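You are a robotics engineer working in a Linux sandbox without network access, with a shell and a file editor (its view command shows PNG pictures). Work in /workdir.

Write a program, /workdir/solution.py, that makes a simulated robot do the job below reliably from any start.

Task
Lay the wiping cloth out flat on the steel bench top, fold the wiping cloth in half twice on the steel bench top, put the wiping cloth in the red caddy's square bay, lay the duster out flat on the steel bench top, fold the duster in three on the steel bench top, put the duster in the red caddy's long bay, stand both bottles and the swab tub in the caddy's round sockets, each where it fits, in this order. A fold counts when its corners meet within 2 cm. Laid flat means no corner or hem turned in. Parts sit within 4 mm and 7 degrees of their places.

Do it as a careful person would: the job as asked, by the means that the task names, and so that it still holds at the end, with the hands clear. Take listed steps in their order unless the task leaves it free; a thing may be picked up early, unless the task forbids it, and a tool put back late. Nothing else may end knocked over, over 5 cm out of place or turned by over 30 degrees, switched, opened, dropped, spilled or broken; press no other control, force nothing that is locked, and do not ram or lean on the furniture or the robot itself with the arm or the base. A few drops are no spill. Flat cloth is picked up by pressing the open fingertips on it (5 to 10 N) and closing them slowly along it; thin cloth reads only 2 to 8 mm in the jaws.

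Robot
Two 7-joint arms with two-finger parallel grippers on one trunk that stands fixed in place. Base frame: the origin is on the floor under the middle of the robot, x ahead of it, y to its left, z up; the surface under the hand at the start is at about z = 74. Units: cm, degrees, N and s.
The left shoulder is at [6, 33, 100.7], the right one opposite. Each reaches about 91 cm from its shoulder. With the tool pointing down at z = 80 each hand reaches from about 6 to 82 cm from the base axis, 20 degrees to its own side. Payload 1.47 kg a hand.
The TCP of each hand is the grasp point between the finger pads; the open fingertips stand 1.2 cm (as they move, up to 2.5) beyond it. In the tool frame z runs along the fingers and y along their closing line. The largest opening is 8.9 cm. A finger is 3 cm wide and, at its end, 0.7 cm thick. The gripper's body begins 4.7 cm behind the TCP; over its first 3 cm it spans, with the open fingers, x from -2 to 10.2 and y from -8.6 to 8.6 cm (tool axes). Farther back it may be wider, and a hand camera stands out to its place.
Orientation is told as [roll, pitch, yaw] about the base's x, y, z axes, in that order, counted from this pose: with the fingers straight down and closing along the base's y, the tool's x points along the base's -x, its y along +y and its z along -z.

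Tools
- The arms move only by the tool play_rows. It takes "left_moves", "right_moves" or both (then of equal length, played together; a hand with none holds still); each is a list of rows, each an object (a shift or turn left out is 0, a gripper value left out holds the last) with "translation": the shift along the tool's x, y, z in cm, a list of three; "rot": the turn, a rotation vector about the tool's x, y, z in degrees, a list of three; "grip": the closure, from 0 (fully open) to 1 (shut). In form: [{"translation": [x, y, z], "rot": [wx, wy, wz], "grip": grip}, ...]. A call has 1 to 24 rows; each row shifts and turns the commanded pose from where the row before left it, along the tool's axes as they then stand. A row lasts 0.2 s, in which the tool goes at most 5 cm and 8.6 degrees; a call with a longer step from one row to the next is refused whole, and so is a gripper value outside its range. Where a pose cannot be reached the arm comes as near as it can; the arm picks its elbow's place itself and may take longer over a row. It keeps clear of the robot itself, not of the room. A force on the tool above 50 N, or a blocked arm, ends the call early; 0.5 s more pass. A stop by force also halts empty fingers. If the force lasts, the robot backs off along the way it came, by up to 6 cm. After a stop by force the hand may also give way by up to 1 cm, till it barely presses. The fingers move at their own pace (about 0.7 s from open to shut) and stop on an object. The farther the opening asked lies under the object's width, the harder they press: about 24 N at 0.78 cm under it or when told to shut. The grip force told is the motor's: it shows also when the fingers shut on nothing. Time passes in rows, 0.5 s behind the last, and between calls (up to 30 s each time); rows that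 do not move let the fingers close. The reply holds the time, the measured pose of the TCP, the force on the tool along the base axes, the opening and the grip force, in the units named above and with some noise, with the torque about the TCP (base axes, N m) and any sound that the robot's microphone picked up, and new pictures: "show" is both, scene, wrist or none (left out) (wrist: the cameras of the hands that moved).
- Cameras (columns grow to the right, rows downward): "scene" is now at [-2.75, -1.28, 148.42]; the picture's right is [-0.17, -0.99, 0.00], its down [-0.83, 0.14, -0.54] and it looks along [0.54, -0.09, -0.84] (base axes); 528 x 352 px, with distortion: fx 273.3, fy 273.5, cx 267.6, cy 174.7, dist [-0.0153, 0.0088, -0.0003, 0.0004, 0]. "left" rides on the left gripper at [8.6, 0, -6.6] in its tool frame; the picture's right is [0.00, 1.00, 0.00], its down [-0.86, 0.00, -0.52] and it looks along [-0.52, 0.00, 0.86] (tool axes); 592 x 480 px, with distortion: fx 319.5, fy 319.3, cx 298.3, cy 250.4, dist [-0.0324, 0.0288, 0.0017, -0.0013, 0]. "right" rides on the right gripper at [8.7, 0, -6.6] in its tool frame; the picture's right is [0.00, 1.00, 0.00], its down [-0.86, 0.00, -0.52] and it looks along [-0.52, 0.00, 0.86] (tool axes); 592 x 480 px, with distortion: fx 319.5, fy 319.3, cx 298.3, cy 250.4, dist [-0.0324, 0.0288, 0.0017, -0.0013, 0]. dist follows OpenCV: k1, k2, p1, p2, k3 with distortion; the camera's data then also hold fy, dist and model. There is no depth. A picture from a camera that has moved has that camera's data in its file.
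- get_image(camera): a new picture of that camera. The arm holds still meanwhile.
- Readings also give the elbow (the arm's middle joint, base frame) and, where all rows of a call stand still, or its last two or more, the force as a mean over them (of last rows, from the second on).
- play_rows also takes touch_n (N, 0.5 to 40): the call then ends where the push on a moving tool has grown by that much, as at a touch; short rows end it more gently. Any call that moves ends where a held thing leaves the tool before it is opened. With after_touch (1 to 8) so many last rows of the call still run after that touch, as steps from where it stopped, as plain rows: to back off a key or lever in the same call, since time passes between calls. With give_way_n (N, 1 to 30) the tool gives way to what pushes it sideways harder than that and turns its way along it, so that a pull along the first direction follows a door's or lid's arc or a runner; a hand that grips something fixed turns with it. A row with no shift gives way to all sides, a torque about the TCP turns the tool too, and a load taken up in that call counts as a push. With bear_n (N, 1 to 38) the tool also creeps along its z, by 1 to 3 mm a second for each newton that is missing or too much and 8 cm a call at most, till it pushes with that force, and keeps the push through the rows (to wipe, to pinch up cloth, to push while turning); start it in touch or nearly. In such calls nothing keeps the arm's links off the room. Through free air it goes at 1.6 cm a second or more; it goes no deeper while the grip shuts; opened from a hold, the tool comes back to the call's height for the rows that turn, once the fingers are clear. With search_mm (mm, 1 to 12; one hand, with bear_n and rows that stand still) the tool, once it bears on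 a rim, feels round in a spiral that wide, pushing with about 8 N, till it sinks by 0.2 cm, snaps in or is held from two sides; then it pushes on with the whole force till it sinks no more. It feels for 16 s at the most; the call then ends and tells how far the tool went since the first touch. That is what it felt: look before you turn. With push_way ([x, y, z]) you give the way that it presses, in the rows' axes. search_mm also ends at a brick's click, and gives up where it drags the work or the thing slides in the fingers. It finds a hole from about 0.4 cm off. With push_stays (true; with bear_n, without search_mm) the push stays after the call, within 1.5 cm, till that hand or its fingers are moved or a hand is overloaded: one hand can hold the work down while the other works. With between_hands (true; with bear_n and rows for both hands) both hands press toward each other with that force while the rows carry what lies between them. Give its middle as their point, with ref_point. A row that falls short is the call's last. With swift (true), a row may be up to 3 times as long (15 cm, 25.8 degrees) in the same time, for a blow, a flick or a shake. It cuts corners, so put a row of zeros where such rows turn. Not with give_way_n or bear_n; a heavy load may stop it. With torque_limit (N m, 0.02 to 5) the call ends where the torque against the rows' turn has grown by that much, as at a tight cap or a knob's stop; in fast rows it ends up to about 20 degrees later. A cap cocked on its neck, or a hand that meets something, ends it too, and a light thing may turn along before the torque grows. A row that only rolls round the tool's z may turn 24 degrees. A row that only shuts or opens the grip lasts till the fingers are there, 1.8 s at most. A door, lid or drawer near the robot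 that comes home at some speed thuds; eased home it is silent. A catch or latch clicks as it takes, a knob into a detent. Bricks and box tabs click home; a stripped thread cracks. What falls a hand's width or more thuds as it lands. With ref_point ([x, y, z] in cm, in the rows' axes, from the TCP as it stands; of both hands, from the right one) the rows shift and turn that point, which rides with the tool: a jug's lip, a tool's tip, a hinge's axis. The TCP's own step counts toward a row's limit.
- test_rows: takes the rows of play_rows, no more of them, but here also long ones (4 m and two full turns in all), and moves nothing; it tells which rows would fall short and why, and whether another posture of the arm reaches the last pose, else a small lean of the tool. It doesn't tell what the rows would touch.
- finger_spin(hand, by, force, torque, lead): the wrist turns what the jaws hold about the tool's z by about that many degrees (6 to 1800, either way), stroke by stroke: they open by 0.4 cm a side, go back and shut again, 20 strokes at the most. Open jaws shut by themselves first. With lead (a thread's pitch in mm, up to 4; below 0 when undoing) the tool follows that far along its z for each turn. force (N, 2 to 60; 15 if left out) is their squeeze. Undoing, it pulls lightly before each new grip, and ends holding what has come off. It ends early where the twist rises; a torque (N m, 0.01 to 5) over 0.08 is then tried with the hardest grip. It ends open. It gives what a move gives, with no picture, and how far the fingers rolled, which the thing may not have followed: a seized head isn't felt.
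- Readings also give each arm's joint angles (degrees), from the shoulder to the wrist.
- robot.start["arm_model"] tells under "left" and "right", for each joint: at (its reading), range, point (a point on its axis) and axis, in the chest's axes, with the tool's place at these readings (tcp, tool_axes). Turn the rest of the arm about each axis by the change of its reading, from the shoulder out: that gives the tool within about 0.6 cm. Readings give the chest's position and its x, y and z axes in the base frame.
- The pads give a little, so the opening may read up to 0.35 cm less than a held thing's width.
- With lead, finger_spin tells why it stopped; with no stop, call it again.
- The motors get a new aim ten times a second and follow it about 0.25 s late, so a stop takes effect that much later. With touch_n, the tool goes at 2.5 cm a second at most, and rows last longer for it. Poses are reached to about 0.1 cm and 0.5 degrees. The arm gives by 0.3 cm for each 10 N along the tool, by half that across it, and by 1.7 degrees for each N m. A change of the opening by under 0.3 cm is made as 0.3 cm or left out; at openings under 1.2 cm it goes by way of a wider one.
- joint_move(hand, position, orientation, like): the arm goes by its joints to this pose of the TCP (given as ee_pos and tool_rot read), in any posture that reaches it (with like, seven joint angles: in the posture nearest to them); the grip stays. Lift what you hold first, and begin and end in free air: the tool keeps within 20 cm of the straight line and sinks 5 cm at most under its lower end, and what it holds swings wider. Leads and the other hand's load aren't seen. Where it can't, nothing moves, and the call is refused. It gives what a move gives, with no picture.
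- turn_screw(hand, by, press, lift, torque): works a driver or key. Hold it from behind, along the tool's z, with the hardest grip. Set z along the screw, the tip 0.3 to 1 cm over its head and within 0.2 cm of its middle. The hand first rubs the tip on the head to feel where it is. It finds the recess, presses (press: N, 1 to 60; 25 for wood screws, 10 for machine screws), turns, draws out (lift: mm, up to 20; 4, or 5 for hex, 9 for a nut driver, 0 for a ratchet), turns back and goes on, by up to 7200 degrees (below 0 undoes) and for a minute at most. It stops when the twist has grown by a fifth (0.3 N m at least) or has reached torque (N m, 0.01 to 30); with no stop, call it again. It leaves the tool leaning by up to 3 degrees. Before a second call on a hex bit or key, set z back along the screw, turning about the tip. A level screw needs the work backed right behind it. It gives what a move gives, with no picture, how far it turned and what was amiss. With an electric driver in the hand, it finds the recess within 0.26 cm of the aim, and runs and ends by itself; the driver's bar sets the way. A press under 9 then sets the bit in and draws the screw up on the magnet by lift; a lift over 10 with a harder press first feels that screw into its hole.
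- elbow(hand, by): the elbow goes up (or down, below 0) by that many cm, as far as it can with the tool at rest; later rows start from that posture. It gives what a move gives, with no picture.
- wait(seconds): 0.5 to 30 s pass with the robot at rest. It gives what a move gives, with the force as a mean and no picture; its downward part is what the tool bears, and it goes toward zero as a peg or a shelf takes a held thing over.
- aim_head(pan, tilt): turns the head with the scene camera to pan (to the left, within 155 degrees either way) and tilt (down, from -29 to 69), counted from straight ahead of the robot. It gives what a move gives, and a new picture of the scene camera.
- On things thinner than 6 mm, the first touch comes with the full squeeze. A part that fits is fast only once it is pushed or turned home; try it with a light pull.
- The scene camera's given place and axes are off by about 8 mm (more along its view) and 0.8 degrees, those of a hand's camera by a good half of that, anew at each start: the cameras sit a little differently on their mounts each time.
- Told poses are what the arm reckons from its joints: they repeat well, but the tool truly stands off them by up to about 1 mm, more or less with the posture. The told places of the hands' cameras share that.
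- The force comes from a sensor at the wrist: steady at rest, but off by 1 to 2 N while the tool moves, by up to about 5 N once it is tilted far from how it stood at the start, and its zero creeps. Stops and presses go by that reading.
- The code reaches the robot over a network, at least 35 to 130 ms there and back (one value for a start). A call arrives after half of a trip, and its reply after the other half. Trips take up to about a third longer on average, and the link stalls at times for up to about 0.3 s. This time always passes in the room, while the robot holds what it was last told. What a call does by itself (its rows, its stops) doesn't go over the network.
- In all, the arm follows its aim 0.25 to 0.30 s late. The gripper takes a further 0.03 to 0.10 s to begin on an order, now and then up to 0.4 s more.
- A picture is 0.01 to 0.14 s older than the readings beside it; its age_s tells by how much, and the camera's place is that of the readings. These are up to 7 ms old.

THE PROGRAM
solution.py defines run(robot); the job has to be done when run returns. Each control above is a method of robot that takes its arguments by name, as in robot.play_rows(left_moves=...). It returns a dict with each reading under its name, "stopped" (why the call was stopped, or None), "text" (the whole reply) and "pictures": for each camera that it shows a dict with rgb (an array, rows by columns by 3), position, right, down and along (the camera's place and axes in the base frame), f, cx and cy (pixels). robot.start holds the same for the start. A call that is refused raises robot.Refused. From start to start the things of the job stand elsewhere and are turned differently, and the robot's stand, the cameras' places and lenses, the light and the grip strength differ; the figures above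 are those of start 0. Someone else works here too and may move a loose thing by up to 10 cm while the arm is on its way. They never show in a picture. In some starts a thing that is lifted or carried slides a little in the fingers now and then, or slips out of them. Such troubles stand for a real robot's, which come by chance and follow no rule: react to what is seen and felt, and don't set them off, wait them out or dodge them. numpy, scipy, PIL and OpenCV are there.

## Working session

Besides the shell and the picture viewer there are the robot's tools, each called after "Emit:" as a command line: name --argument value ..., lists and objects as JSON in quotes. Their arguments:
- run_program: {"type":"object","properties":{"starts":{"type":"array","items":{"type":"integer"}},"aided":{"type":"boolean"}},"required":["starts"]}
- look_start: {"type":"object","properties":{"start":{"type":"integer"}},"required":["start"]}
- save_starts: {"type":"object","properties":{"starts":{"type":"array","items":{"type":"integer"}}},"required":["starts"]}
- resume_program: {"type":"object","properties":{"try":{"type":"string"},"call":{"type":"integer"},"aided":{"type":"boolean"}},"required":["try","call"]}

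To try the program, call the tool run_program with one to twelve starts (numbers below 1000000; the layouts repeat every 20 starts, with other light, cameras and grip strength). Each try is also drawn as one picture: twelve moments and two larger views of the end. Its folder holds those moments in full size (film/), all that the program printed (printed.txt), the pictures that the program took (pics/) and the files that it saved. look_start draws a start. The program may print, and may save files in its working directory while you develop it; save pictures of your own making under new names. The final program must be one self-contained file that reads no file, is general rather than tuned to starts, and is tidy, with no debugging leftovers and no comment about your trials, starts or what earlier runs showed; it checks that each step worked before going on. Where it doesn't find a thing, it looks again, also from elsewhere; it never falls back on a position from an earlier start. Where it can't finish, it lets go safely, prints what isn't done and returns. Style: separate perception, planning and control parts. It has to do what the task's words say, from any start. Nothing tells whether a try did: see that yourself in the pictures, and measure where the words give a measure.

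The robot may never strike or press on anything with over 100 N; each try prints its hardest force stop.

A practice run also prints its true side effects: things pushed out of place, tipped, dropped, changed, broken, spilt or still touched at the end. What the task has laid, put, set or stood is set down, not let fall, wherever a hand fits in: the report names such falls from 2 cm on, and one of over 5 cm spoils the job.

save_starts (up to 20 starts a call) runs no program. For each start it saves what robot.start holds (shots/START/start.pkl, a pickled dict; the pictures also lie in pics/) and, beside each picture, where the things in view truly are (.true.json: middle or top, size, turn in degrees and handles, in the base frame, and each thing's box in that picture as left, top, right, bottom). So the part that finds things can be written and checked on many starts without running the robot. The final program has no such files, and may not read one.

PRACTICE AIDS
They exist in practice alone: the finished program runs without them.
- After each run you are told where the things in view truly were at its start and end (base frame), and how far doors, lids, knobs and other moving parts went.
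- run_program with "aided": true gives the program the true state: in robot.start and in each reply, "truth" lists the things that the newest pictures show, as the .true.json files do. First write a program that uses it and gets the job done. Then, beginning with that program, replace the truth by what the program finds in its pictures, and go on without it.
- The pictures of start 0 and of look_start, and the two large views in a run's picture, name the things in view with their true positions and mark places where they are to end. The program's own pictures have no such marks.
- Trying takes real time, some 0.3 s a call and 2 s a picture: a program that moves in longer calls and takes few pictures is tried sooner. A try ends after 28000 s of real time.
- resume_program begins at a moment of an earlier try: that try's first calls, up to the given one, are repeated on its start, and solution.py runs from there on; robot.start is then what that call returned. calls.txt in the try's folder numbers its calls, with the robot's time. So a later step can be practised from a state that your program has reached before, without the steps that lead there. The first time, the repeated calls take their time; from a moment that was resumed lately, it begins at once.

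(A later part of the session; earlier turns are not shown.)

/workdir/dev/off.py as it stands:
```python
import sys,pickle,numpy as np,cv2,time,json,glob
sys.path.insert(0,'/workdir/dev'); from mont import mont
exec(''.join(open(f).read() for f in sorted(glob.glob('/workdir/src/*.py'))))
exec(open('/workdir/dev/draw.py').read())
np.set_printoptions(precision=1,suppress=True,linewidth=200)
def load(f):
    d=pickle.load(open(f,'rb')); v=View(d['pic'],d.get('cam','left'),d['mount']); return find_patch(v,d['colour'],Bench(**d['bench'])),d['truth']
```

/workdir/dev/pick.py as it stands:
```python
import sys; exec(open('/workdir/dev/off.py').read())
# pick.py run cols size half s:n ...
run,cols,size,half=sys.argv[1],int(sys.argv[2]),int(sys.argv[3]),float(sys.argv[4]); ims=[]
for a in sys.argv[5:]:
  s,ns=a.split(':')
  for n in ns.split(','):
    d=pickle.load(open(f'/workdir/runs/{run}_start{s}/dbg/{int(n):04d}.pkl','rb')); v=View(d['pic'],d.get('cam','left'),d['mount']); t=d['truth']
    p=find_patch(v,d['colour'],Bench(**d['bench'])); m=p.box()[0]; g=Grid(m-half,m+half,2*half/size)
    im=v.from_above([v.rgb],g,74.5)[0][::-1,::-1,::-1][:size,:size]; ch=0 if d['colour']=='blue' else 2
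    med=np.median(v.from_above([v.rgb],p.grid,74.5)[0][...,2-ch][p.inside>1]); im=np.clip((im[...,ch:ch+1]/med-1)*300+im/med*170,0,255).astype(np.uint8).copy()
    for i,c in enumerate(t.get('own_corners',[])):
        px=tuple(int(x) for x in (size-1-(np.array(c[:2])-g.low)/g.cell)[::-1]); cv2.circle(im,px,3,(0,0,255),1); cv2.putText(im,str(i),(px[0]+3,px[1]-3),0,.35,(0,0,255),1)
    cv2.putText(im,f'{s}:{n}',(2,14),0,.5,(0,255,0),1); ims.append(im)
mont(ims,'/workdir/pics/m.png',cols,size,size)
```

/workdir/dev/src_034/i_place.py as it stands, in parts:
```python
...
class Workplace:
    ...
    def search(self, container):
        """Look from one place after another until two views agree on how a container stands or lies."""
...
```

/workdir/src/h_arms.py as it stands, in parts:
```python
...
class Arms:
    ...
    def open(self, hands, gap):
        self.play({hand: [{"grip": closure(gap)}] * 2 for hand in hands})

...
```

```bash
cd /workdir; python3 dev/brief.py 036 52,53,54,55,56,57 | sed 's/{! stopped in row [0-9]* (\(.\)[a-z]* hand): the held thing left the tool[^}]*}/{left-\1}/g; s/{RAISE Setback the/{SB/g' | cut -c1-1100
```

```text
== 52 transfer deg felt1.13 y39:.20 push y49:.21 b52:.35 SPR <.24,.24> b72:.99(s29 d1.2) iron b84:.99(s29 d0.6) b87:.99(s29 d0.6) 
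   FLAT blue 0.99, [0. , 0.1, 0.8, 0.4], [0.1, 0.1, 0.1, 0.1] t=175 <.24,.24> b105:.52 
   JUDGE 0.90 pairs [1.2 1.2 29.3 29.6 30.3 28.7] <.51> b129:.27 
   JUDGE 1.25 pairs [1.8 1.1 0.7 1.4 1.5 2. ] lay_in_bay <.31,.41> b151:.25 
   JUDGE 0.65 pairs [1.1 0.5 1.3 0.6 1.6 0.7] {IN BAY [-0.5 -0.8]} y153:.21 push y163:.34 SPR <.2,.0> y179:.36 SPR <.27,.24> y200:.49 SPR <.24,.24> y218:.87(s24 d1.4) iron y231:.85(s23 d0.5) iron y244:.87(s24 d0.6) iron y257:.87(s23 d0.3) FLIP <.2,.17> y277:.75 iron {left-l} y290:.82(s22 d0.3) iron {left-r} y303:.89(s24 d0.3) iron {left-l} y316:.97(s26 d0.4) y319:.96(s26 d0.6) 
   FLAT yellow 0.98, [0.4, 0.4, 0.5, 0.9], [0.7, 0.1, 0.9, 1.4] t=678 <.99,.99> y335:.96(s26 d0.4) <.95,.95> y351:.35 
   JUDGE 0.93 len 25.6 26.0 across [9.1 9.5] along [0.2 0.6] {LIP flip bench} <.37> 
   JUDGE hang len 26.4 25.7 across [0.7 1.3] along [9.5 8.1] y375:.39 
   JUDGE 3.03 len 25.4 25.9 across [9.9 9.2] along [0.5 1. ] {LIP press bay} <.31> 
   JUDGE hang len 25.0 25.6 across [2. 0.3] along [8.4 8.5] y398:.29 
   JUDGE 4.25 len 10.3 17.7 across [8.8 2.5] along [-0.1 7.6] {NOT IN BAY [1.8 -0. ]} transfer deg felt1.23 {SEATED deg} transfer pri felt1.12 {SEATED pri} transfer swa felt2.93 {SEATED swa} END t=925 r=1890
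== 53 y26:.20 push y36:.20 b39:.37 SPR <.24,.68> b60:.94(s28 d2.2) iron b73:.96(s29 d0.8) iron b81:.96(s28 d0.5) FLIP <.16,.24> b100:.98(s29 d0.7) b103:.98(s29 d0.8) iron b114:.98(s29 d0.6) b117:.99(s29 d0.7) 
   FLAT blue 1.0, [0.3, 0.3, 0.2, 0.5], [0.1, 1.2, 1. , 0.7] t=227 <.24,.24> b135:.52 
   JUDGE 0.88 pairs [0.6 1.2 29.3 29.8 30.2 28.8] <.41> b158:.27 
   JUDGE 0.84 pairs [0.7 3.5 3.6 0.5 1.2 3.7] lay_in_bay <.19,.43> b180:.26 
   JUDGE 2.22 pairs [3.2 3.2 1.2 0.4 3.3 3.3] {SB corners of the wiping cloth don't meet} empty_hands {DUMP} b183:.26 y185:.20 push y195:.27 push y205:.28 SPR <.24,.24> y222:.56 SPR <.24,.16> y241:.94(s26 d2.0) iron y254:.95(s26 d1.7) iron y267:.95(s26 d1.9) FLIP <.24,.24> y288:.96(s26 d1.6) iron y301:.97(s26 d0.8) iron y309:.95(s26 d0.8) FLIP <.19,.24> y329:.80 SPR <.24,.27> y347:.85 SPR <.19,.16> y362:.47 shake_loose <.24> put_down y379:.44 SPR <.24,.24> y399:.71 SPR <.32,.16> y421:.74 SPR <.32,.24> y441:.74 iron {left-l} y454:.75 FLIP <.19,.32> y475:.77 SPR <.27,.19> y492:.44 shake_loose <.19> put_down y510:.37 SPR <.32,.19> {WATCHDOG} END t=1094 r=2454
== 54 y26:.21 push y36:.26 b39:.35 SPR <.25,.21> b59:.94(s27 d2.2) iron b72:.95(s27 d1.3) iron b82:.95(s27 d1.0) FLIP <.25,.21> b101:.99(s29 d1.1) iron b113:.99(s29 d0.7) b116:.99(s29 d0.6) 
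   FLAT blue 0.99, [0.5, 0.4, 0.6, 1.2], [0.1, 0.2, 0.4, 1.8] t=224 <.25,.25> b134:.52 
   JUDGE 0.60 pairs [29.7 28.6 2.1 1.1 29.9 28.5] <.44> b158:.26 
   JUDGE 0.85 pairs [1.1 2.5 2.1 1.1 2.1 2.4] lay_in_bay {SB folded wiping cloth is out of reach} b161:.26 
   JUDGE 0.84 pairs [1.1 2.5 2.1 1.1 2.1 2.4] {NOT IN BAY [6.8 36.1]} lay_in_bay <.51,.4> b183:.25 
   JUDGE 0.19 pairs [0.3 2.9 2.9 0.6 0.7 3.1] {IN BAY [-0.6 -1.5]} y185:.26 push y195:.36 SPR <.21,.25> y211:.61 SPR <.25,.21> y230:.97(s26 d1.8) iron y243:.97(s26 d0.6) y246:.96(s26 d0.6) 
   FLAT yellow 0.98, [0.3, 0.4, 1.2, 0.2], [0.1, 0.1, 1.1, 0.1] t=510 <.29,.25> y262:.35 
   JUDGE 0.73 len 25.5 26.3 across [8.3 7.5] along [-0.1 0.8] {LIP tips bench} <.61> 
   JUDGE hang len 23.6 23.4 across [6.1 1. ] along [-5. -6.] y286:.32 
   JUDGE 2.90 len 22.1 21.2 across [8.3 4.8] along [-0.2 -1.2] {LIP press0 bay} <.51> 
   JUDGE hang len 23.2 23.2 across [4.1 1.7] along [-6.6 -6. ] y309:.33 
   JUDGE 2.30 len 15.7 24.4 across [8.6 3.6] along [-8.1 0.8] {NOT IN BAY [1. -0.2]} transfer deg felt1.14 {SEATED deg} transfer pri felt1.09 {SEATED pri} transfer swa {left-r} {SB swab tub slipped} {find swa None expected None true ([63.6, -23.2, 77.8], 0)} {searched swa Sighting(foot=array([63.6, -23.2]), way=None) {'name': 'swab tub', 'centre': [63.6, -23.2, 77.8],} transfer swa felt3.28 {SEATED swa} END t=744 r=2009
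== 55 y26:.21 push y36:.25 b39:.35 SPR <.23,.23> b58:.97(s29 d1.4) iron b70:.97(s29 d0.8) iron b78:.97(s29 d0.5) b81:.97(s29 d0.5) 
   FLAT blue 0.99, [0.3, 0.1, 0.3, 0.2], [0.1, 0.1, 0.1, 0.1] t=162 <.23,.23> b101:.52 
   JUDGE 0.51 pairs [0.7 0.7 29.5 29.4 29.9 29. ] <.48> b124:.26 
   JUDGE 1.15 pairs [1.1 0.7 0.8 1.1 1.1 1.4] lay_in_bay <.36,.64> b144:.25 
   JUDGE 0.90 pairs [1.4 0.6 1. 0.7 1.4 1. ] {IN BAY [-1.4 -1.2]} y146:.25 push y156:.28 push y166:.28 SPR <.23,.29> y183:.70 SPR <.23,.23> y203:.86(s20 d3.1) iron y216:.88(s20 d2.8) iron y229:.87(s20 d2.8) FLIP <.2,.23> y249:.96(s26 d1.8) iron y262:.96(s26 d1.1) iron y270:.96(s26 d0.9) iron y278:.96(s26 d0.5) y281:.96(s26 d0.5) 
   FLAT yellow 0.99, [0.3, 0.8, 0.5, 0.7], [0.3, 1.6, 0.1, 0.9] t=615 <.23,.23> y300:.36 
   JUDGE 0.95 len 25.2 26.3 across [8.2 9.7] along [0.2 1.3] {LIP press0 bench} <.29> 
   JUDGE hang len 26.1 25.6 across [2.2 2.4] along [7.9 7.6] y326:.40 
   JUDGE 3.47 len 24.8 20.1 across [8.6 9. ] along [5. 0.4] {LIP tips bay} <.4> 
   JUDGE hang len 25.1 20.6 across [4.7 5.3] along [8.2 5.1] y347:.39 
   JUDGE 3.01 len 25.6 12.7 across [3.8 7.2] along [6.3 -6.6] {NOT IN BAY [-0.4 1.9]} transfer deg felt1.28 {SEATED deg} transfer pri felt3.16 {SEATED pri} transfer swa felt1.40 {SEATED swa} END t=838 r=1879
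== 56 {searched deg Sighting(foot=array([77.4, -3.4]), way=None) {'name': 'degreaser bottle', 'centre': [77.5, -3.4, } y33:.19 push y43:.25 b46:.36 SPR <.29,.25> b65:.97(s29 d1.0) iron b77:.98(s29 d0.5) b80:.98(s29 d0.5) 
   FLAT blue 1.0, [0.3, 0.2, 0.7, 0.3], [0.1, 0.1, 0.1, 0.1] t=145 <.25,.25> b98:.52 
   JUDGE 0.45 pairs [0.9 0.9 29.5 29.7 30.3 28.9] <.4> b121:.26 
   JUDGE 0.83 pairs [1.9 0.9 0.6 1.2 1.3 1.6] lay_in_bay <.36,.58> b143:.25 
   JUDGE 0.83 pairs [2.3 0.6 1.4 1.2 1.9 1.3] {IN BAY [-1.1 -1. ]} y145:.24 push y155:.27 push y165:.27 SPR <.25,.25> y182:.44 SPR <.79,.25> y203:.85(s21 d1.7) iron y216:.89(s24 d1.4) iron {left-l} y230:.94(s25 d1.2) iron y238:.93(s25 d1.2) FLIP <.25,.25> y259:.76(s21 d0.3) iron {left-r} y272:.86(s23 d1.7) iron y285:.86(s23 d0.6) iron y298:.87(s23 d0.7) iron {left-l} y309:.86(s23 d0.6) FLIP <.25,.25> y329:.63 SPR <.29,.25> y346:.87(s23 d1.3) iron y359:.87(s24 d0.9) iron {left-l} y372:.88(s24 d1.0) FLIP <.25,.22> y393:.68 SPR <.25,.25> y410:.86(s24 d1.0) iron y423:.86(s23 d1.0) iron {left-r} y436:.86(s23 d1.0) FLIP <.29,.25> y457:.66 SPR <.4,.29> y474:.89(s24 d1.1) iron {left-l} y487:.89(s24 d0.9) iron y498:.89(s24 d0.6) iron y511:.90(s24 d0.8) iron y524:.92(s25 d0.6) iron y537:.90(s24 d0.7) FLIP <.29,.25> y558:.77(s21 d0.7) iron {left-l} y571:.82(s22 d0.8) iron {WATCHDOG} END t=1219 r=2457
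== 57 transfer deg felt1.15 y38:.23 push y48:.27 b51:.35 SPR <.25,.25> b70:.99(s29 d1.1) iron b82:.99(s29 d0.4) b85:.99(s29 d0.4) 
   FLAT blue 1.0, [0.2, 0.2, 0.9, 0.4], [0.1, 0.1, 0.1, 0.1] t=157 <.25,.25> b103:.52 
   JUDGE 0.63 pairs [1.1 1. 29.6 29.5 30.4 28.8] <.4> b126:.26 
   JUDGE 0.98 pairs [1.3 0.9 0.6 0.8 1.2 1.3] lay_in_bay {SB folded wiping cloth is out of reach} b129:.26 
   JUDGE 0.91 pairs [1.3 0.9 0.6 0.8 1.2 1.3] {NOT IN BAY [5.1 35.4]} lay_in_bay {SB folded wiping cloth is out of reach} b132:.26 
   JUDGE 0.94 pairs [1.3 0.9 0.6 0.8 1.2 1.3] {NOT IN BAY [5.1 35.4]} lay_in_bay {SB folded wiping cloth is out of reach} b135:.26 
   JUDGE 0.86 pairs [1.3 0.9 0.6 0.8 1.2 1.3] {NOT IN BAY [5.1 35.3]} lay_in_bay {SB folded wiping cloth is out of reach} b138:.26 
   JUDGE 0.86 pairs [1.3 0.9 0.6 0.8 1.2 1.3] {NOT IN BAY [5. 35.3]} lay_in_bay {SB folded wiping cloth is out of reach} b141:.26 
   JUDGE 0.87 pairs [1.3 0.9 0.6 0.8 1.2 1.3] {NOT IN BAY [5.1 35.4]} {SB wiping cloth doesn't lie in the square bay} empty_hands {DUMP} b144:.26 <.76> y159:.27 push y169:.32 SPR <.25,.22> y189:.77(s19 d3.9) iron y197:.78(s20 d3.2) iron {left-l} y210:.79 FLIP <.22,.25> y231:.96(s26 d0.9) iron y242:.97(s26 d0.4) y245:.96(s26 d0.4) 
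   FLAT yellow 0.98, [0.9, 0.5, 0.5, 0.6], [0.8, 1.3, 0.1, 0.4] t=459 <.32,1.04> y262:.90(s23 d0.6) <.32,1.04> y277:.40 
   JUDGE 2.67 len 26.2 24.6 across [10.8 11.5] along [-0.1 -1.7] {SB corners of the duster don't meet} y279:.40 SPR <.22,.22> y298:.96(s26 d0.6) iron y311:.97(s26 d0.5) y314:.96(s26 d0.9) iron y323:.98(s26 d0.2) y326:.97(s26 d0.3) 
   FLAT yellow 0.99, [0.5, 0.8, 0.5, 0.1], [1. , 1.2, 0.1, 0.1] t=628 <.22,.97> y342:.92(s24 d0.7) <.25,.94> y358:.35 
   JUDGE 0.95 len 26.3 25.8 across [9.7 7.8] along [0.7 0.2] {LIP press bench} <.86> 
   JUDGE hang len 23.8 26.4 across [7.5 4.5] along [4.8 5. ] y385:.35 
   JUDGE 0.95 len 26.0 26.1 across [9.9 4.6] along [0.8 0.8] {LIP flip bay} <.29> 
   JUDGE hang len 23.9 26.1 across [0.8 6.4] along [10.3 1.7] y405:.38 
   JUDGE 1.77 len 22.4 26.0 across [4.8 0.3] along [0.8 4.4] {IN BAY [-1. 0.3]} transfer deg felt1.32 {SEATED deg} transfer pri felt3.39 {SEATED pri} transfer swa felt1.27 {SEATED swa} END t=873 r=2021
```

```bash
cd /workdir; python3 dev/brief.py 036 58,59,60,61,62,63 | sed 's/{! stopped in row [0-9]* (\(.\)[a-z]* hand): the held thing left the tool[^}]*}/{left-\1}/g; s/{RAISE Setback the/{SB/g' | cut -c1-1100
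```

```text
== 58 transfer pri felt1.25 y41:.30 push y51:.41 b54:.34 SPR <.2,.23> b73:.39 SPR <.2,.0> b86:.41 SPR <.23,.2> b105:.98(s29 d1.5) iron b117:.96(s28 d1.0) iron b125:.97(s29 d1.0) iron b135:.97(s29 d0.9) iron b145:.97(s29 d0.9) FLIP <.2,.26> b164:.98(s29 d1.0) iron b176:.99(s29 d0.7) b179:.99(s29 d1.1) iron b190:.99(s29 d0.6) b193:.99(s29 d1.0) 
   FLAT blue 1.0, [0.3, 1.6, 0.5, 0.5], [0.4, 1.9, 0.6, 0.9] t=414 <.23,.23> b211:.51 
   JUDGE 0.59 pairs [2.4 1.3 29.1 28.3 29.8 27.7] <.36> b235:.26 
   JUDGE 0.82 pairs [2.1 1.6 1.6 2. 0.9 1.4] lay_in_bay <.36,.59> b257:.25 
   JUDGE 0.63 pairs [2.4 0.9 1.8 2.3 1.7 1.7] {IN BAY [-0.4 -0.8]} y259:.41 push y269:.61 SPR <.23,.2> y288:.89(s24 d2.8) iron y299:.90(s24 d3.0) iron y307:.90(s24 d2.7) FLIP <.2,.23> y327:.97(s26 d1.0) iron y335:.96(s26 d0.8) y338:.97(s26 d1.1) iron y350:.97(s26 d0.6) y353:.97(s26 d1.1) iron y365:.97(s26 d0.6) y368:.97(s26 d1.0) iron y381:.97(s26 d0.8) y384:.97(s26 d1.1) iron y393:.96(s26 d0.7) y396:.97(s26 d1.0) 
   FLAT yellow 0.99, [0.2, 0.4, 0.1, 1.4], [0.8, 0.8, 0.1, 1.8] t=865 <.23,.23> y413:.33 
   JUDGE 1.17 len 25.1 25.7 across [8.8 8.3] along [1.3 1.9] {LIP tips bench} <.82> 
   JUDGE hang len 26.6 22.6 across [2.5 4.1] along [7.1 7.1] y437:.35 
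   JUDGE 2.44 len 25.8 24.9 across [4.8 8.7] along [2.1 1.2] {LIP press0 bay} <.26> 
   JUDGE hang len 26.3 21.5 across [7. 0.1] along [2.2 8.2] y459:.42 
   JUDGE 7.55 len 25.6 19.6 across [3.8 7.3] along [2.9 -3.3] {NOT IN BAY [-0.8 2.1]} transfer deg felt1.20 {SEATED deg} transfer pri felt2.94 {SEATED pri} transfer swa felt1.17 {SEATED swa} END t=1088 r=2236
== 59 transfer swa felt1.22 y38:.24 push y48:.35 b51:.34 SPR <.2,.0> b65:.42 SPR <.33,.23> b84:.96(s29 d2.4) iron b94:.98(s29 d2.3) iron b104:.98(s29 d2.4) FLIP <.26,.13> {left-r} put_down {! left hand out of reach, approached as far as the arm can: row 16 (row 16: the arm would meet the other arm; } {! left hand out of reach, approached as far as the arm can: row 1 (row 1: the arm would meet the other arm; sh} {SB wiping cloth had to be put down: stopped in row 16 (right hand): the held thing left the too} b122:.23 push b132:.24 shake_loose <.23> put_down b150:.31 SPR <.23,.79> b170:.43 SPR <.26,.2> b188:.98(s29 d1.7) iron b200:.98(s29 d1.8) iron b211:.98(s29 d1.5) FLIP <.17,.2> b231:.97(s29 d1.5) iron b243:.98(s29 d0.5) b246:.98(s29 d0.7) 
   FLAT blue 0.98, [0.5, 0.7, 0.4, 0.7], [0.8, 0.1, 0.1, 0.1] t=508 <.23,.23> b264:.52 
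   JUDGE 0.89 pairs [1.2 0.9 29.2 29.8 30. 29. ] <.56> b287:.27 
   JUDGE 1.32 pairs [2.4 1.3 0.9 1. 2.2 1.7] lay_in_bay {SB folded wiping cloth is out of reach} b290:.26 
   JUDGE 1.10 pairs [2.4 1.3 0.9 1. 2.2 1.7] {NOT IN BAY [6.2 36.7]} lay_in_bay {SB folded wiping cloth is out of reach} b293:.27 
   JUDGE 1.18 pairs [2.4 1.3 0.9 1. 2.2 1.7] {NOT IN BAY [6.3 36.7]} lay_in_bay {SB folded wiping cloth is out of reach} b296:.27 
   JUDGE 1.15 pairs [2.4 1.3 0.9 1. 2.2 1.7] {NOT IN BAY [6.3 36.7]} lay_in_bay {SB folded wiping cloth is out of reach} b299:.27 
   JUDGE 1.14 pairs [2.4 1.3 0.9 1. 2.2 1.7] {NOT IN BAY [6.3 36.7]} lay_in_bay {SB folded wiping cloth is out of reach} b302:.27 
   JUDGE 1.17 pairs [2.4 1.3 0.9 1. 2.2 1.7] {NOT IN BAY [6.3 36.7]} {SB wiping cloth doesn't lie in the square bay} empty_hands {DUMP} b305:.26 <.49> y321:.34 push y331:.55 SPR <.2,.2> y346:.41 SPR <.33,.36> y367:.49 push y377:.42 SPR <.26,.23> y398:.46 push y408:.41 shake_loose <.23> put_down y424:.35 SPR <.23,.26> y444:.82(s22 d1.4) iron {left-l} y452:.86(s24 d1.2) iron y465:.90(s24 d0.7) iron y476:.92(s25 d0.3) FLIP <.23,.23> y495:.94(s26 d0.8) iron y508:.96(s26 d0.5) iron y519:.96(s26 d0.2) y522:.95(s26 d0.5) 
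   FLAT yellow 0.97, [0.1, 0.3, 0.2, 0.8], [0.1, 1.1, 0.1, 1.4] t=1078 <.23,.23> y538:.34 
   JUDGE 2.13 len 25.7 25.9 across [6.6 10.6] along [0.6 0.9] {LIP press0 bench} <.26> 
   JUDGE hang len 26.3 23.7 across [2.5 4.2] along [5.2 7.8] y564:.39 
   JUDGE 3.89 len 25.7 21.5 across [0.5 4.4] along [2.2 -2.1] {LIP tips bay} {WATCHDOG} END t=1166 r=2452
== 60 y26:.23 push y36:.37 push y46:.38 b49:.33 SPR {left-r} <.24,.0> {! stopped stopped in row 13 (right hand): the force on the tool passed its limit at 52 N (the readings are fro} b63:.35 SPR <.59,.24> b81:.40 SPR <.24,.2> b100:.97(s29 d1.8) iron b112:.97(s29 d1.1) iron b124:.98(s29 d1.0) FLIP <.15,.24> b143:.87(s24 d0.9) iron {left-l} b155:.98(s29 d1.1) iron b167:.98(s29 d0.5) b170:.98(s29 d0.5) 
   FLAT blue 0.98, [0.8, 0.7, 0.2, 0.6], [0.3, 1.3, 0.7, 1.1] t=343 <.24,.24> b188:.51 
   JUDGE 0.70 pairs [2.1 1.5 29. 28.2 29.8 27.5] <.32> b210:.26 
   JUDGE 0.88 pairs [1.8 1.7 1.2 1.9 1.2 1.2] lay_in_bay <.27,.41> b232:.25 
   JUDGE 1.13 pairs [2.1 2.1 2.1 1.8 1.1 0.6] {IN BAY [-1.2 -0.7]} y234:.37 push y244:.42 SPR <.27,.15> y261:.85 SPR <.2,.24> y281:.96(s26 d1.5) iron y294:.96(s26 d1.4) iron y302:.95(s25 d1.4) FLIP <.2,.24> y322:.95(s26 d1.6) iron y335:.96(s26 d1.4) iron y348:.96(s26 d1.0) iron y361:.97(s26 d0.6) y364:.97(s26 d0.7) 
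   FLAT yellow 0.98, [0.1, 0.7, 0.3, 1.1], [0.4, 1.7, 0.1, 1.6] t=752 <.24,.24> y380:.32 
   JUDGE 1.07 len 25.3 26.1 across [6.3 9.1] along [0.9 1.7] {LIP flip bench} <.27> 
   JUDGE hang len 25.4 25.8 across [5.8 7.6] along [6.6 2.1] y403:.34 
   JUDGE 1.15 len 24.4 20.6 across [6.7 7.7] along [4.9 1.2] {LIP press bay} <.36> 
   JUDGE hang len 25.0 23.5 across [0.3 5.8] along [-5.4 -4. ] y426:.30 
   JUDGE 4.15 len 15.5 15.7 across [3. 9.5] along [2.6 3. ] {NOT IN BAY [2.3 -0. ]} transfer deg felt1.20 {SEATED deg} transfer pri {left-r} {SB primer bottle slipped} {searched pri Sighting(foot=array([50. , -44.6]), way=None) {'name': 'primer bottle', 'centre': [50.1, -44.6, 7} {SEATED pri} transfer swa felt3.29 {SEATED swa} END t=970 r=2290
== 61 y26:.20 push y36:.21 b39:.35 SPR <.23,.23> b58:.99(s29 d1.2) iron b70:.99(s29 d0.5) b73:.98(s29 d0.7) 
   FLAT blue 0.99, [0.5, 0.2, 0.9, 0.5], [0.1, 0.2, 0.1, 0.1] t=137 <.23,.23> b91:.52 
   JUDGE 0.55 pairs [0.8 1. 29.3 29.7 30.3 28.7] <.43> b114:.26 
   JUDGE 0.77 pairs [1.1 1. 0.6 1. 1. 1.4] lay_in_bay <.35,.43> b135:.25 
   JUDGE 0.52 pairs [0.8 0.6 0.8 0.5 1. 0.4] {IN BAY [-1.3 -1.5]} y137:.21 push y147:.35 SPR <.2,.2> y166:.43 push y176:.40 SPR <.2,.23> y198:.73 SPR <.27,.16> y217:.97(s26 d1.7) iron y230:.97(s26 d1.1) iron y238:.97(s26 d0.5) y241:.95(s26 d0.5) 
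   FLAT yellow 0.98, [0.4, 0.3, 1. , 0.6], [0.2, 0.6, 0.6, 0.8] t=497 <1.01,.23> y259:.92(s25 d0.8) <1.01,.23> y275:.38 
   JUDGE 2.40 len 25.5 25.7 across [10.1 9.7] along [0.1 0.3] {SB corners of the duster don't meet} y277:.38 SPR <.23,.2> y296:.96(s26 d2.0) iron y309:.96(s26 d1.9) iron y317:.97(s26 d1.6) iron y331:.96(s26 d1.5) FLIP <.27,.16> y351:.88(s24 d1.3) iron y364:.88(s24 d0.2) iron y377:.88(s24 d0.3) FLIP <.16,.23> y398:.70 SPR <.23,.2> y418:.94(s26 d2.9) iron {left-l} y431:.95(s26 d2.6) iron y444:.95(s26 d2.6) FLIP <.2,.23> y465:.79(s21 d2.6) iron {left-l} y476:.91(s25 d2.6) iron y489:.94(s26 d2.0) FLIP <.2,.23> y510:.70 SPR <.31,.2> y530:.85(s23 d2.0) iron y543:.86(s23 d1.4) iron y556:.86(s23 d1.2) FLIP <.2,.23> y577:.85(s22 d2.2) iron {left-r} y590:.85(s21 d0.9) iron {left-r} y603:.96(s26 d2.0) iron {WATCHDOG} END t=1289 r=2451
== 62 y27:.22 push y37:.28 b40:.37 push b50:.50 push b60:.44 SPR <.24,.32> b82:.99(s30 d1.7) iron b94:.00(s30 d0.7) b97:.00(s30 d0.7) 
   FLAT blue 1.0, [0.2, 0.3, 0.5, 0.5], [0.1, 0.1, 0.1, 0.1] t=183 <.24,.28> b116:.53 
   JUDGE 0.89 pairs [0.7 0.9 29.4 29.7 30.2 28.9] <.4> b140:.27 
   JUDGE 1.19 pairs [1.4 0.9 0.3 1. 0.9 1.3] lay_in_bay <.44,.48> b160:.25 
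   JUDGE 0.63 pairs [1.2 0.7 1. 0.4 1.4 0.5] {IN BAY [-1.3 -1.1]} y162:.27 push y172:.32 SPR <.28,.16> y189:.36 SPR <.24,.24> y210:.44 push y220:.43 push y230:.44 push y240:.44 SPR <.2,.2> y256:.65 SPR <.24,.2> y275:.97(s26 d1.4) iron y288:.97(s26 d0.8) iron y296:.97(s26 d0.5) y299:.97(s26 d0.5) 
   FLAT yellow 0.97, [0.3, 0.8, 0.4, 0.1], [0.1, 0.8, 0.8, 0.8] t=643 <.24,.24> y317:.35 
   JUDGE 1.02 len 25.2 26.5 across [8.6 8.5] along [-1.2 0.1] {LIP tips bench} <.64> 
   JUDGE hang len 24.1 22.6 across [3.9 6. ] along [7.6 4. ] y342:.35 
   JUDGE 1.49 len 26.1 21.7 across [5.1 8.8] along [3.3 -1.1] {LIP press0 bay} <.48> 
   JUDGE hang len 25.8 20.7 across [6.8 5.4] along [-0.1 3.9] y365:.37 
   JUDGE 6.41 len 9.9 22.2 across [6.3 0.2] along [-3.2 9.5] {NOT IN BAY [1.9 0.7]} transfer deg felt1.16 {SEATED deg} transfer pri felt1.69 {SEATED pri} transfer swa felt2.17 {SEATED swa} END t=872 r=1975
== 63 {searched deg Sighting(foot=array([70.5, -11.7]), way=None) {'name': 'degreaser bottle', 'centre': [70.7, -11.7} transfer deg felt1.24 y45:.20 push y55:.24 b58:.35 SPR <.24,.2> b77:.97(s29 d1.3) iron b89:.98(s29 d0.4) iron b99:.99(s29 d0.4) b102:.98(s29 d0.6) 
   FLAT blue 0.99, [0.1, 0.2, 0.4, 0.6], [0.2, 0.1, 0.6, 0.1] t=188 <.24,.24> b120:.53 
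   JUDGE 0.91 pairs [0.9 1. 29.4 29.7 30.3 28.8] <.4> b144:.26 
   JUDGE 0.74 pairs [1. 0.6 0.4 0.9 0.5 1.1] lay_in_bay <.55,.53> b166:.25 
   JUDGE 0.33 pairs [0.6 0.7 1. 0.2 0.7 0.7] {IN BAY [-0.7 -1.3]} y168:.24 push y178:.28 push y189:.35 SPR <.2,.29> y208:.37 SPR <.24,.11> {left-r} put_down {! left hand out of reach, approached as far as the arm can: row 12 (row 12: the arm would meet the other arm; } {! left hand out of reach, approached as far as the arm can: row 1 (row 1: the arm would meet the other arm; sh} {SB duster had to be put down: stopped in row 13 (right hand): the held thing left the tool; the} y227:.19 push y237:.30 SPR <.2,.15> y255:.43 SPR <.29,.2> y275:.84(s22 d2.9) SPR <.2,.24> y293:.94(s26 d2.9) iron y306:.93(s25 d2.8) iron y317:.93(s25 d2.8) FLIP <.2,.29> y338:.82(s22 d0.7) iron {left-l} y351:.97(s26 d1.4) iron y364:.97(s26 d0.5) y367:.97(s26 d1.1) FLIP <.2,.2> y388:.87(s24 d1.3) iron y401:.87(s23 d0.7) iron y414:.87(s23 d0.7) FLIP <.24,.29> y435:.73 SPR <.24,.2> y456:.97(s26 d1.5) iron y469:.96(s26 d1.0) iron y480:.96(s26 d1.0) FLIP <.2,.2> y500:.81(s22 d1.1) iron {left-l} y513:.94(s25 d1.1) iron y524:.94(s25 d0.8) FLIP <.2,.15> y544:.93(s25 d1.0) iron {WATCHDOG} END t=1144 r=2451
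```

```bash
cd /workdir; python3 - <<'E'
import glob,re
from PIL import Image,ImageDraw
rows=[]
for s in (52,54,55,57,62):
    d=f'runs/036_start{s}/dbg/'; num=lambda f:int(re.search(r'(\d+)\D*\.png',f.split('/')[-1])[1])
    g=sorted(glob.glob(d+'g*.png'),key=num)[0]; h=sorted(glob.glob(d+'h*.png'),key=num)[0]; a=glob.glob(d+'s*a.png')[0]; z=glob.glob(d+'s*z.png')[0]
    ims=[Image.open(g).crop((96,130,496,430)),Image.open(h).crop((130,40,370,220)).resize((400,300),Image.LANCZOS),Image.open(a).crop((150,170,550,470)).rotate(180),Image.open(z).crop((150,170,550,470)).rotate(180)]
    ImageDraw.Draw(ims[0]).text((3,3),str(s),fill='red'); rows.append(ims)
m=Image.new('RGB',(1600,1500))
for i,r in enumerate(rows):
    for j,im in enumerate(r): m.paste(im,(400*j,300*i))
m.save('pics/m.png')
E
```

```text
(no output)
```

View /workdir/pics/m.png

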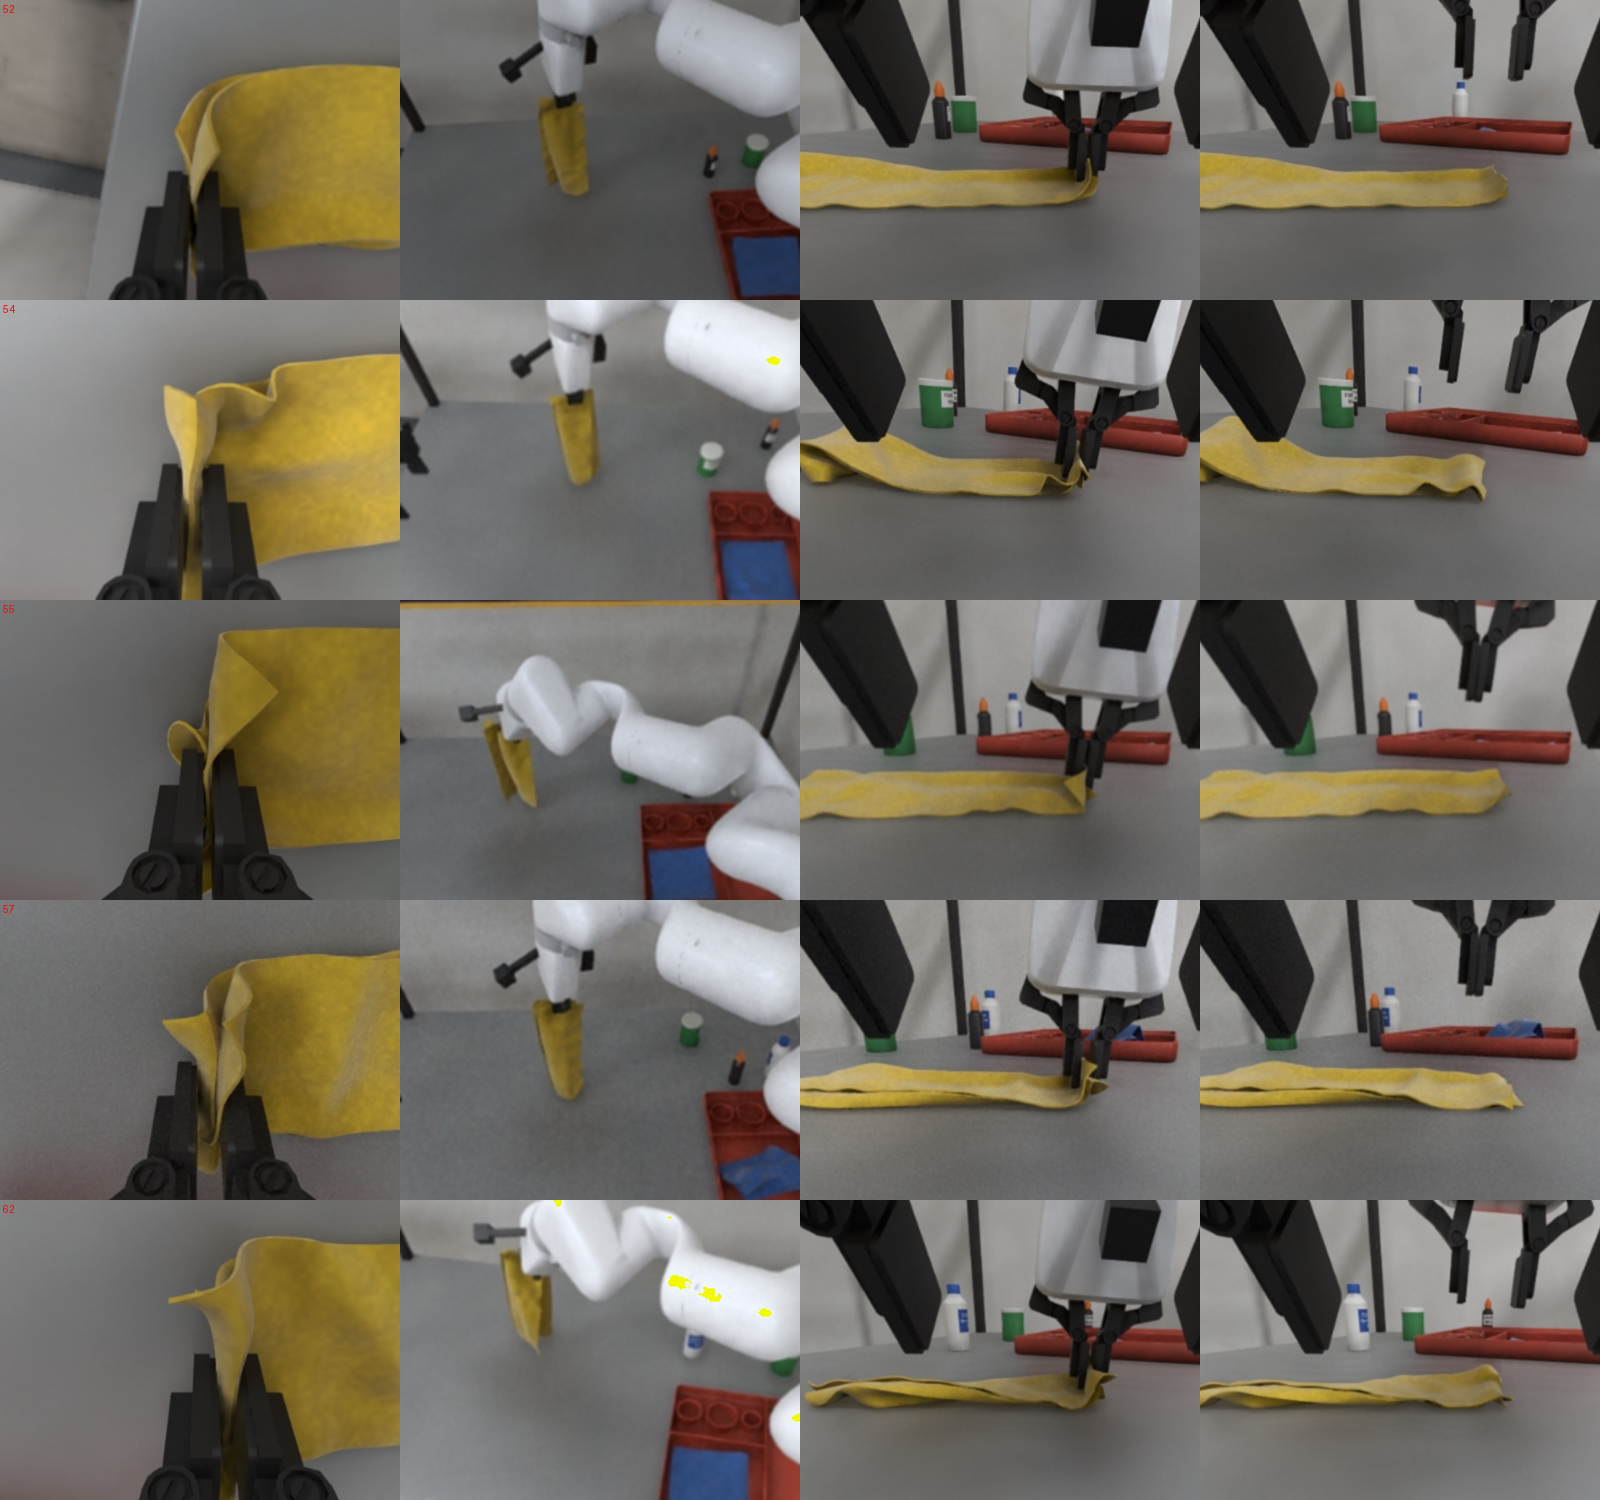

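```bash
cd /workdir; python3 dev/pick.py 036 4 380 22 52:351,375,398 54:262,286,309 55:300,326,347 57:358,385,405 62:317,342,365 60:380; grep -E "^\[(37[5-9]|38|39)" runs/036_start52/log.txt | cut -c1-200; sed -n 375,400p runs/036_start52/calls.txt | cut -c1-200; grep -n "BAY" -A3 src/c_caddy.py | head -30
```

```text
[39] t=72 r=85 SEE yellow area 0.20 open 0.2 top 79.9  
[39] t=72 r=85 > push
[375] t=790 r=1637 SEE yellow area 0.39 open 0.4 top 76.6 sides [27.3  9.7 27.2 11.5] dents [0.8 0.1 0.  0.8] wav 0.5 skew 0.0 
[375] t=790 r=1637 JUDGE 3.03 len 25.4 25.9 across [9.9 9.2] along [0.5 1. ] z [0.7 2.1 0.7 1. ]
[375] t=790 r=1637 LIP press bay
[382] t=802 r=1657 pinched (9.0,) [0.31]
[387] t=815 r=1711 JUDGE hang len 25.0 25.6 across [2.  0.3] along [8.4 8.5] z [ 7.9 32.8 31.1  5.6]
[398] t=839 r=1791 SEE yellow area 0.29 open 0.29 top 79.5 sides [22.  11.3 21.6  8.5] dents [0.8 0.8 1.1 0.2] wav 0.9 skew 0.7 
[398] t=839 r=1791 JUDGE 4.25 len 10.3 17.7 across [8.8 2.5] along [-0.1  7.6] z [1.3 1.6 0.6 0.6]
[398] t=839 r=1791 NOT IN BAY [ 1.8 -0. ]
375 789.7 s get_image
376 792.9 s joint_move
377 795.7 s play_rows
378 795.9 s get_image
379 797.2 s play_rows
380 800.1 s play_rows
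381 801.4 s play_rows
382 802.5 s play_rows
383 802.6 s get_image
384 808.0 s play_rows
385 813.5 s play_rows
386 815.2 s play_rows
387 815.4 s get_image
388 820.9 s play_rows
389 824.8 s play_rows
390 826.3 s play_rows
391 827.7 s play_rows
392 829.8 s play_rows
393 831.7 s play_rows
394 833.2 s play_rows
395 834.3 s play_rows
396 836.9 s joint_move
397 839.0 s play_rows
398 839.2 s get_image
399 841.6 s play_rows
400 841.7 s get_image
49:SQUARE_BAY = Bay("square bay", (-6.1, 6.5), (9.3, 9.3))
50:LONG_BAY = Bay("long bay", (0.0, -9.6), (15.4, 6.2))
51-
52-
53-def caddy_rays(view):
```

View /workdir/pics/m.png

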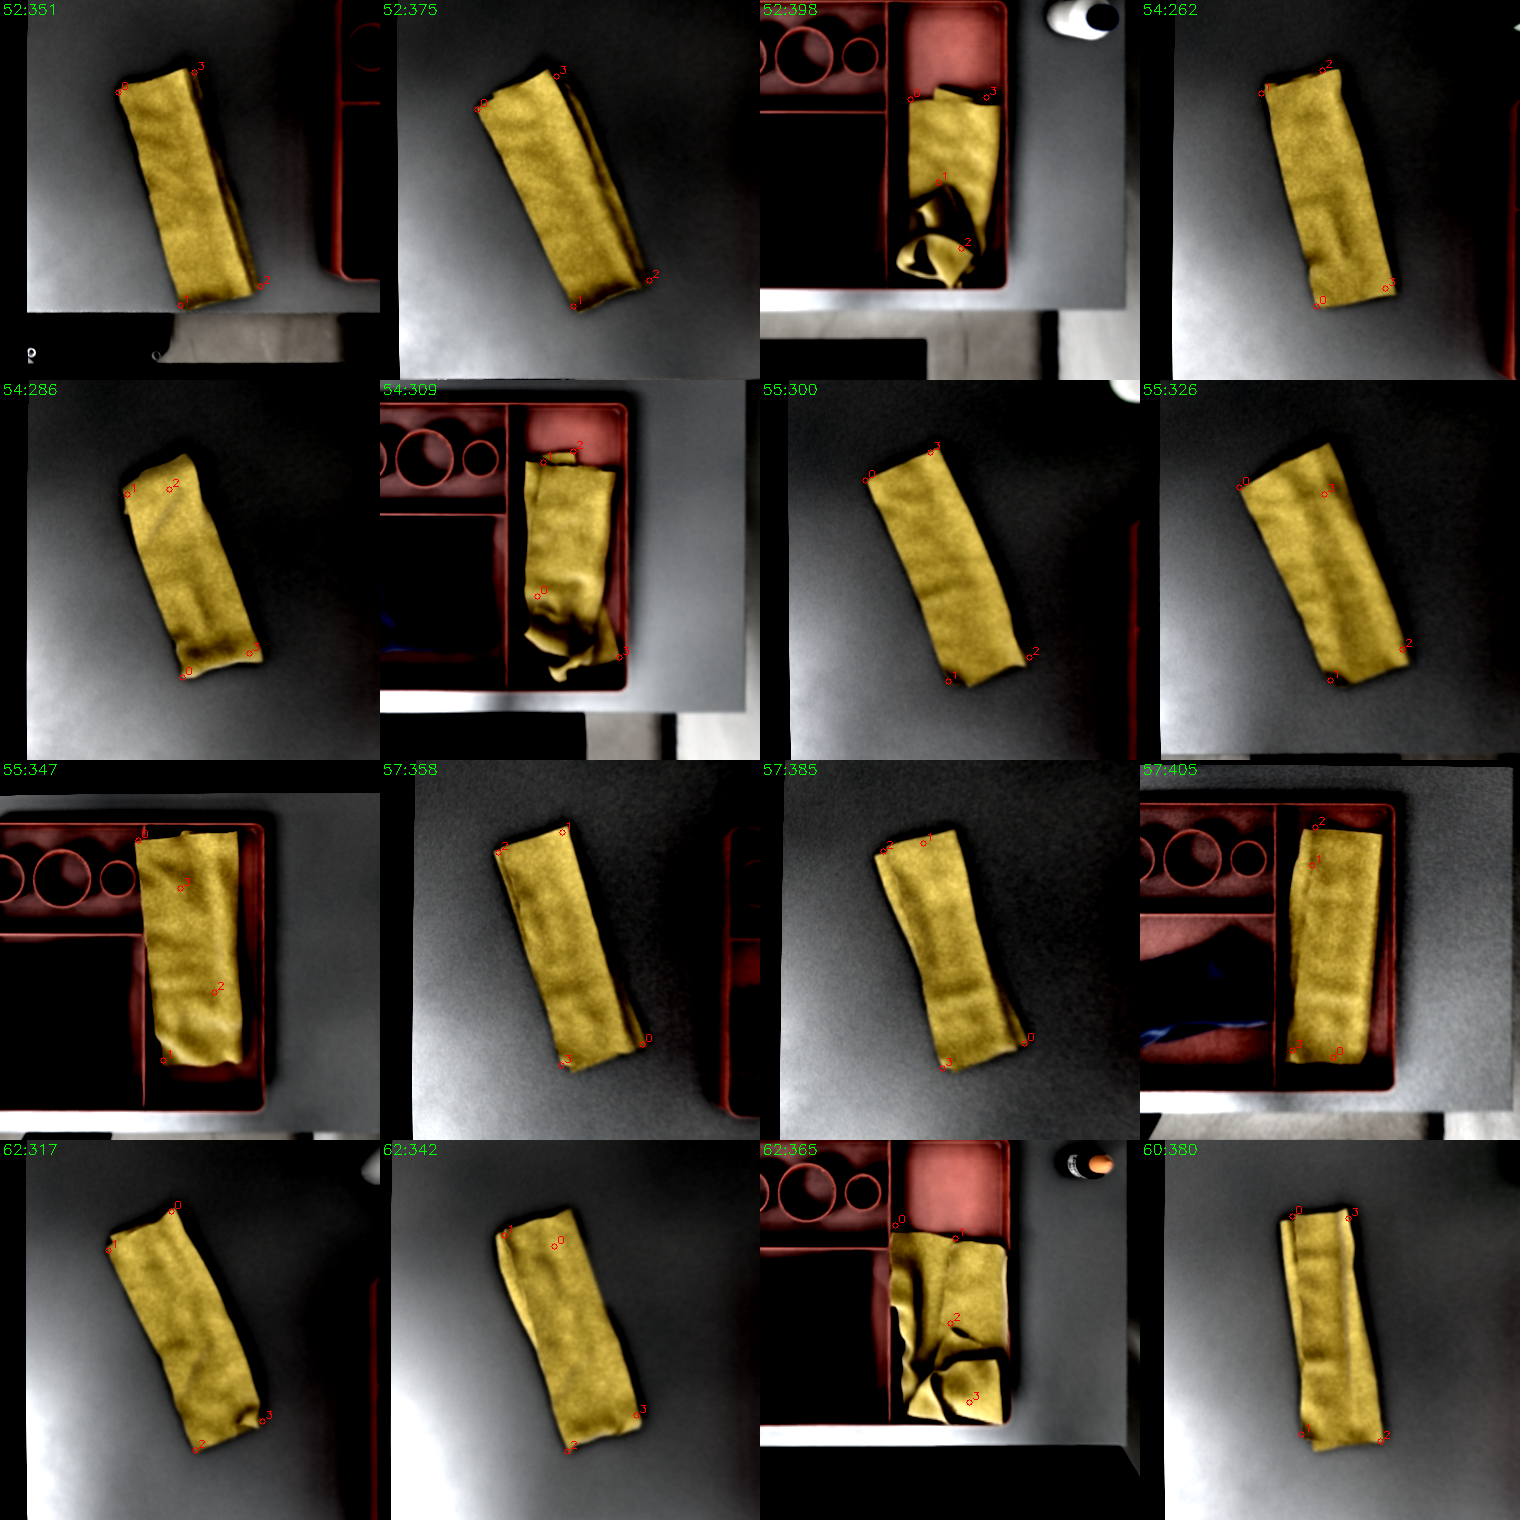

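```bash
cd /workdir; python3 dev/pick.py 036 7 228 21 56:182,203,216,230,238,259,272,285,309,329,346,359,372,393 63:275,293,317,338,351,364,388,401,435,456,480,500,513,544 52:200,218,231,257,277,290,303 61:277,296,331,351,364,398,418 53:222,241,267,288,309,329,347
```

```text
(no output)
```

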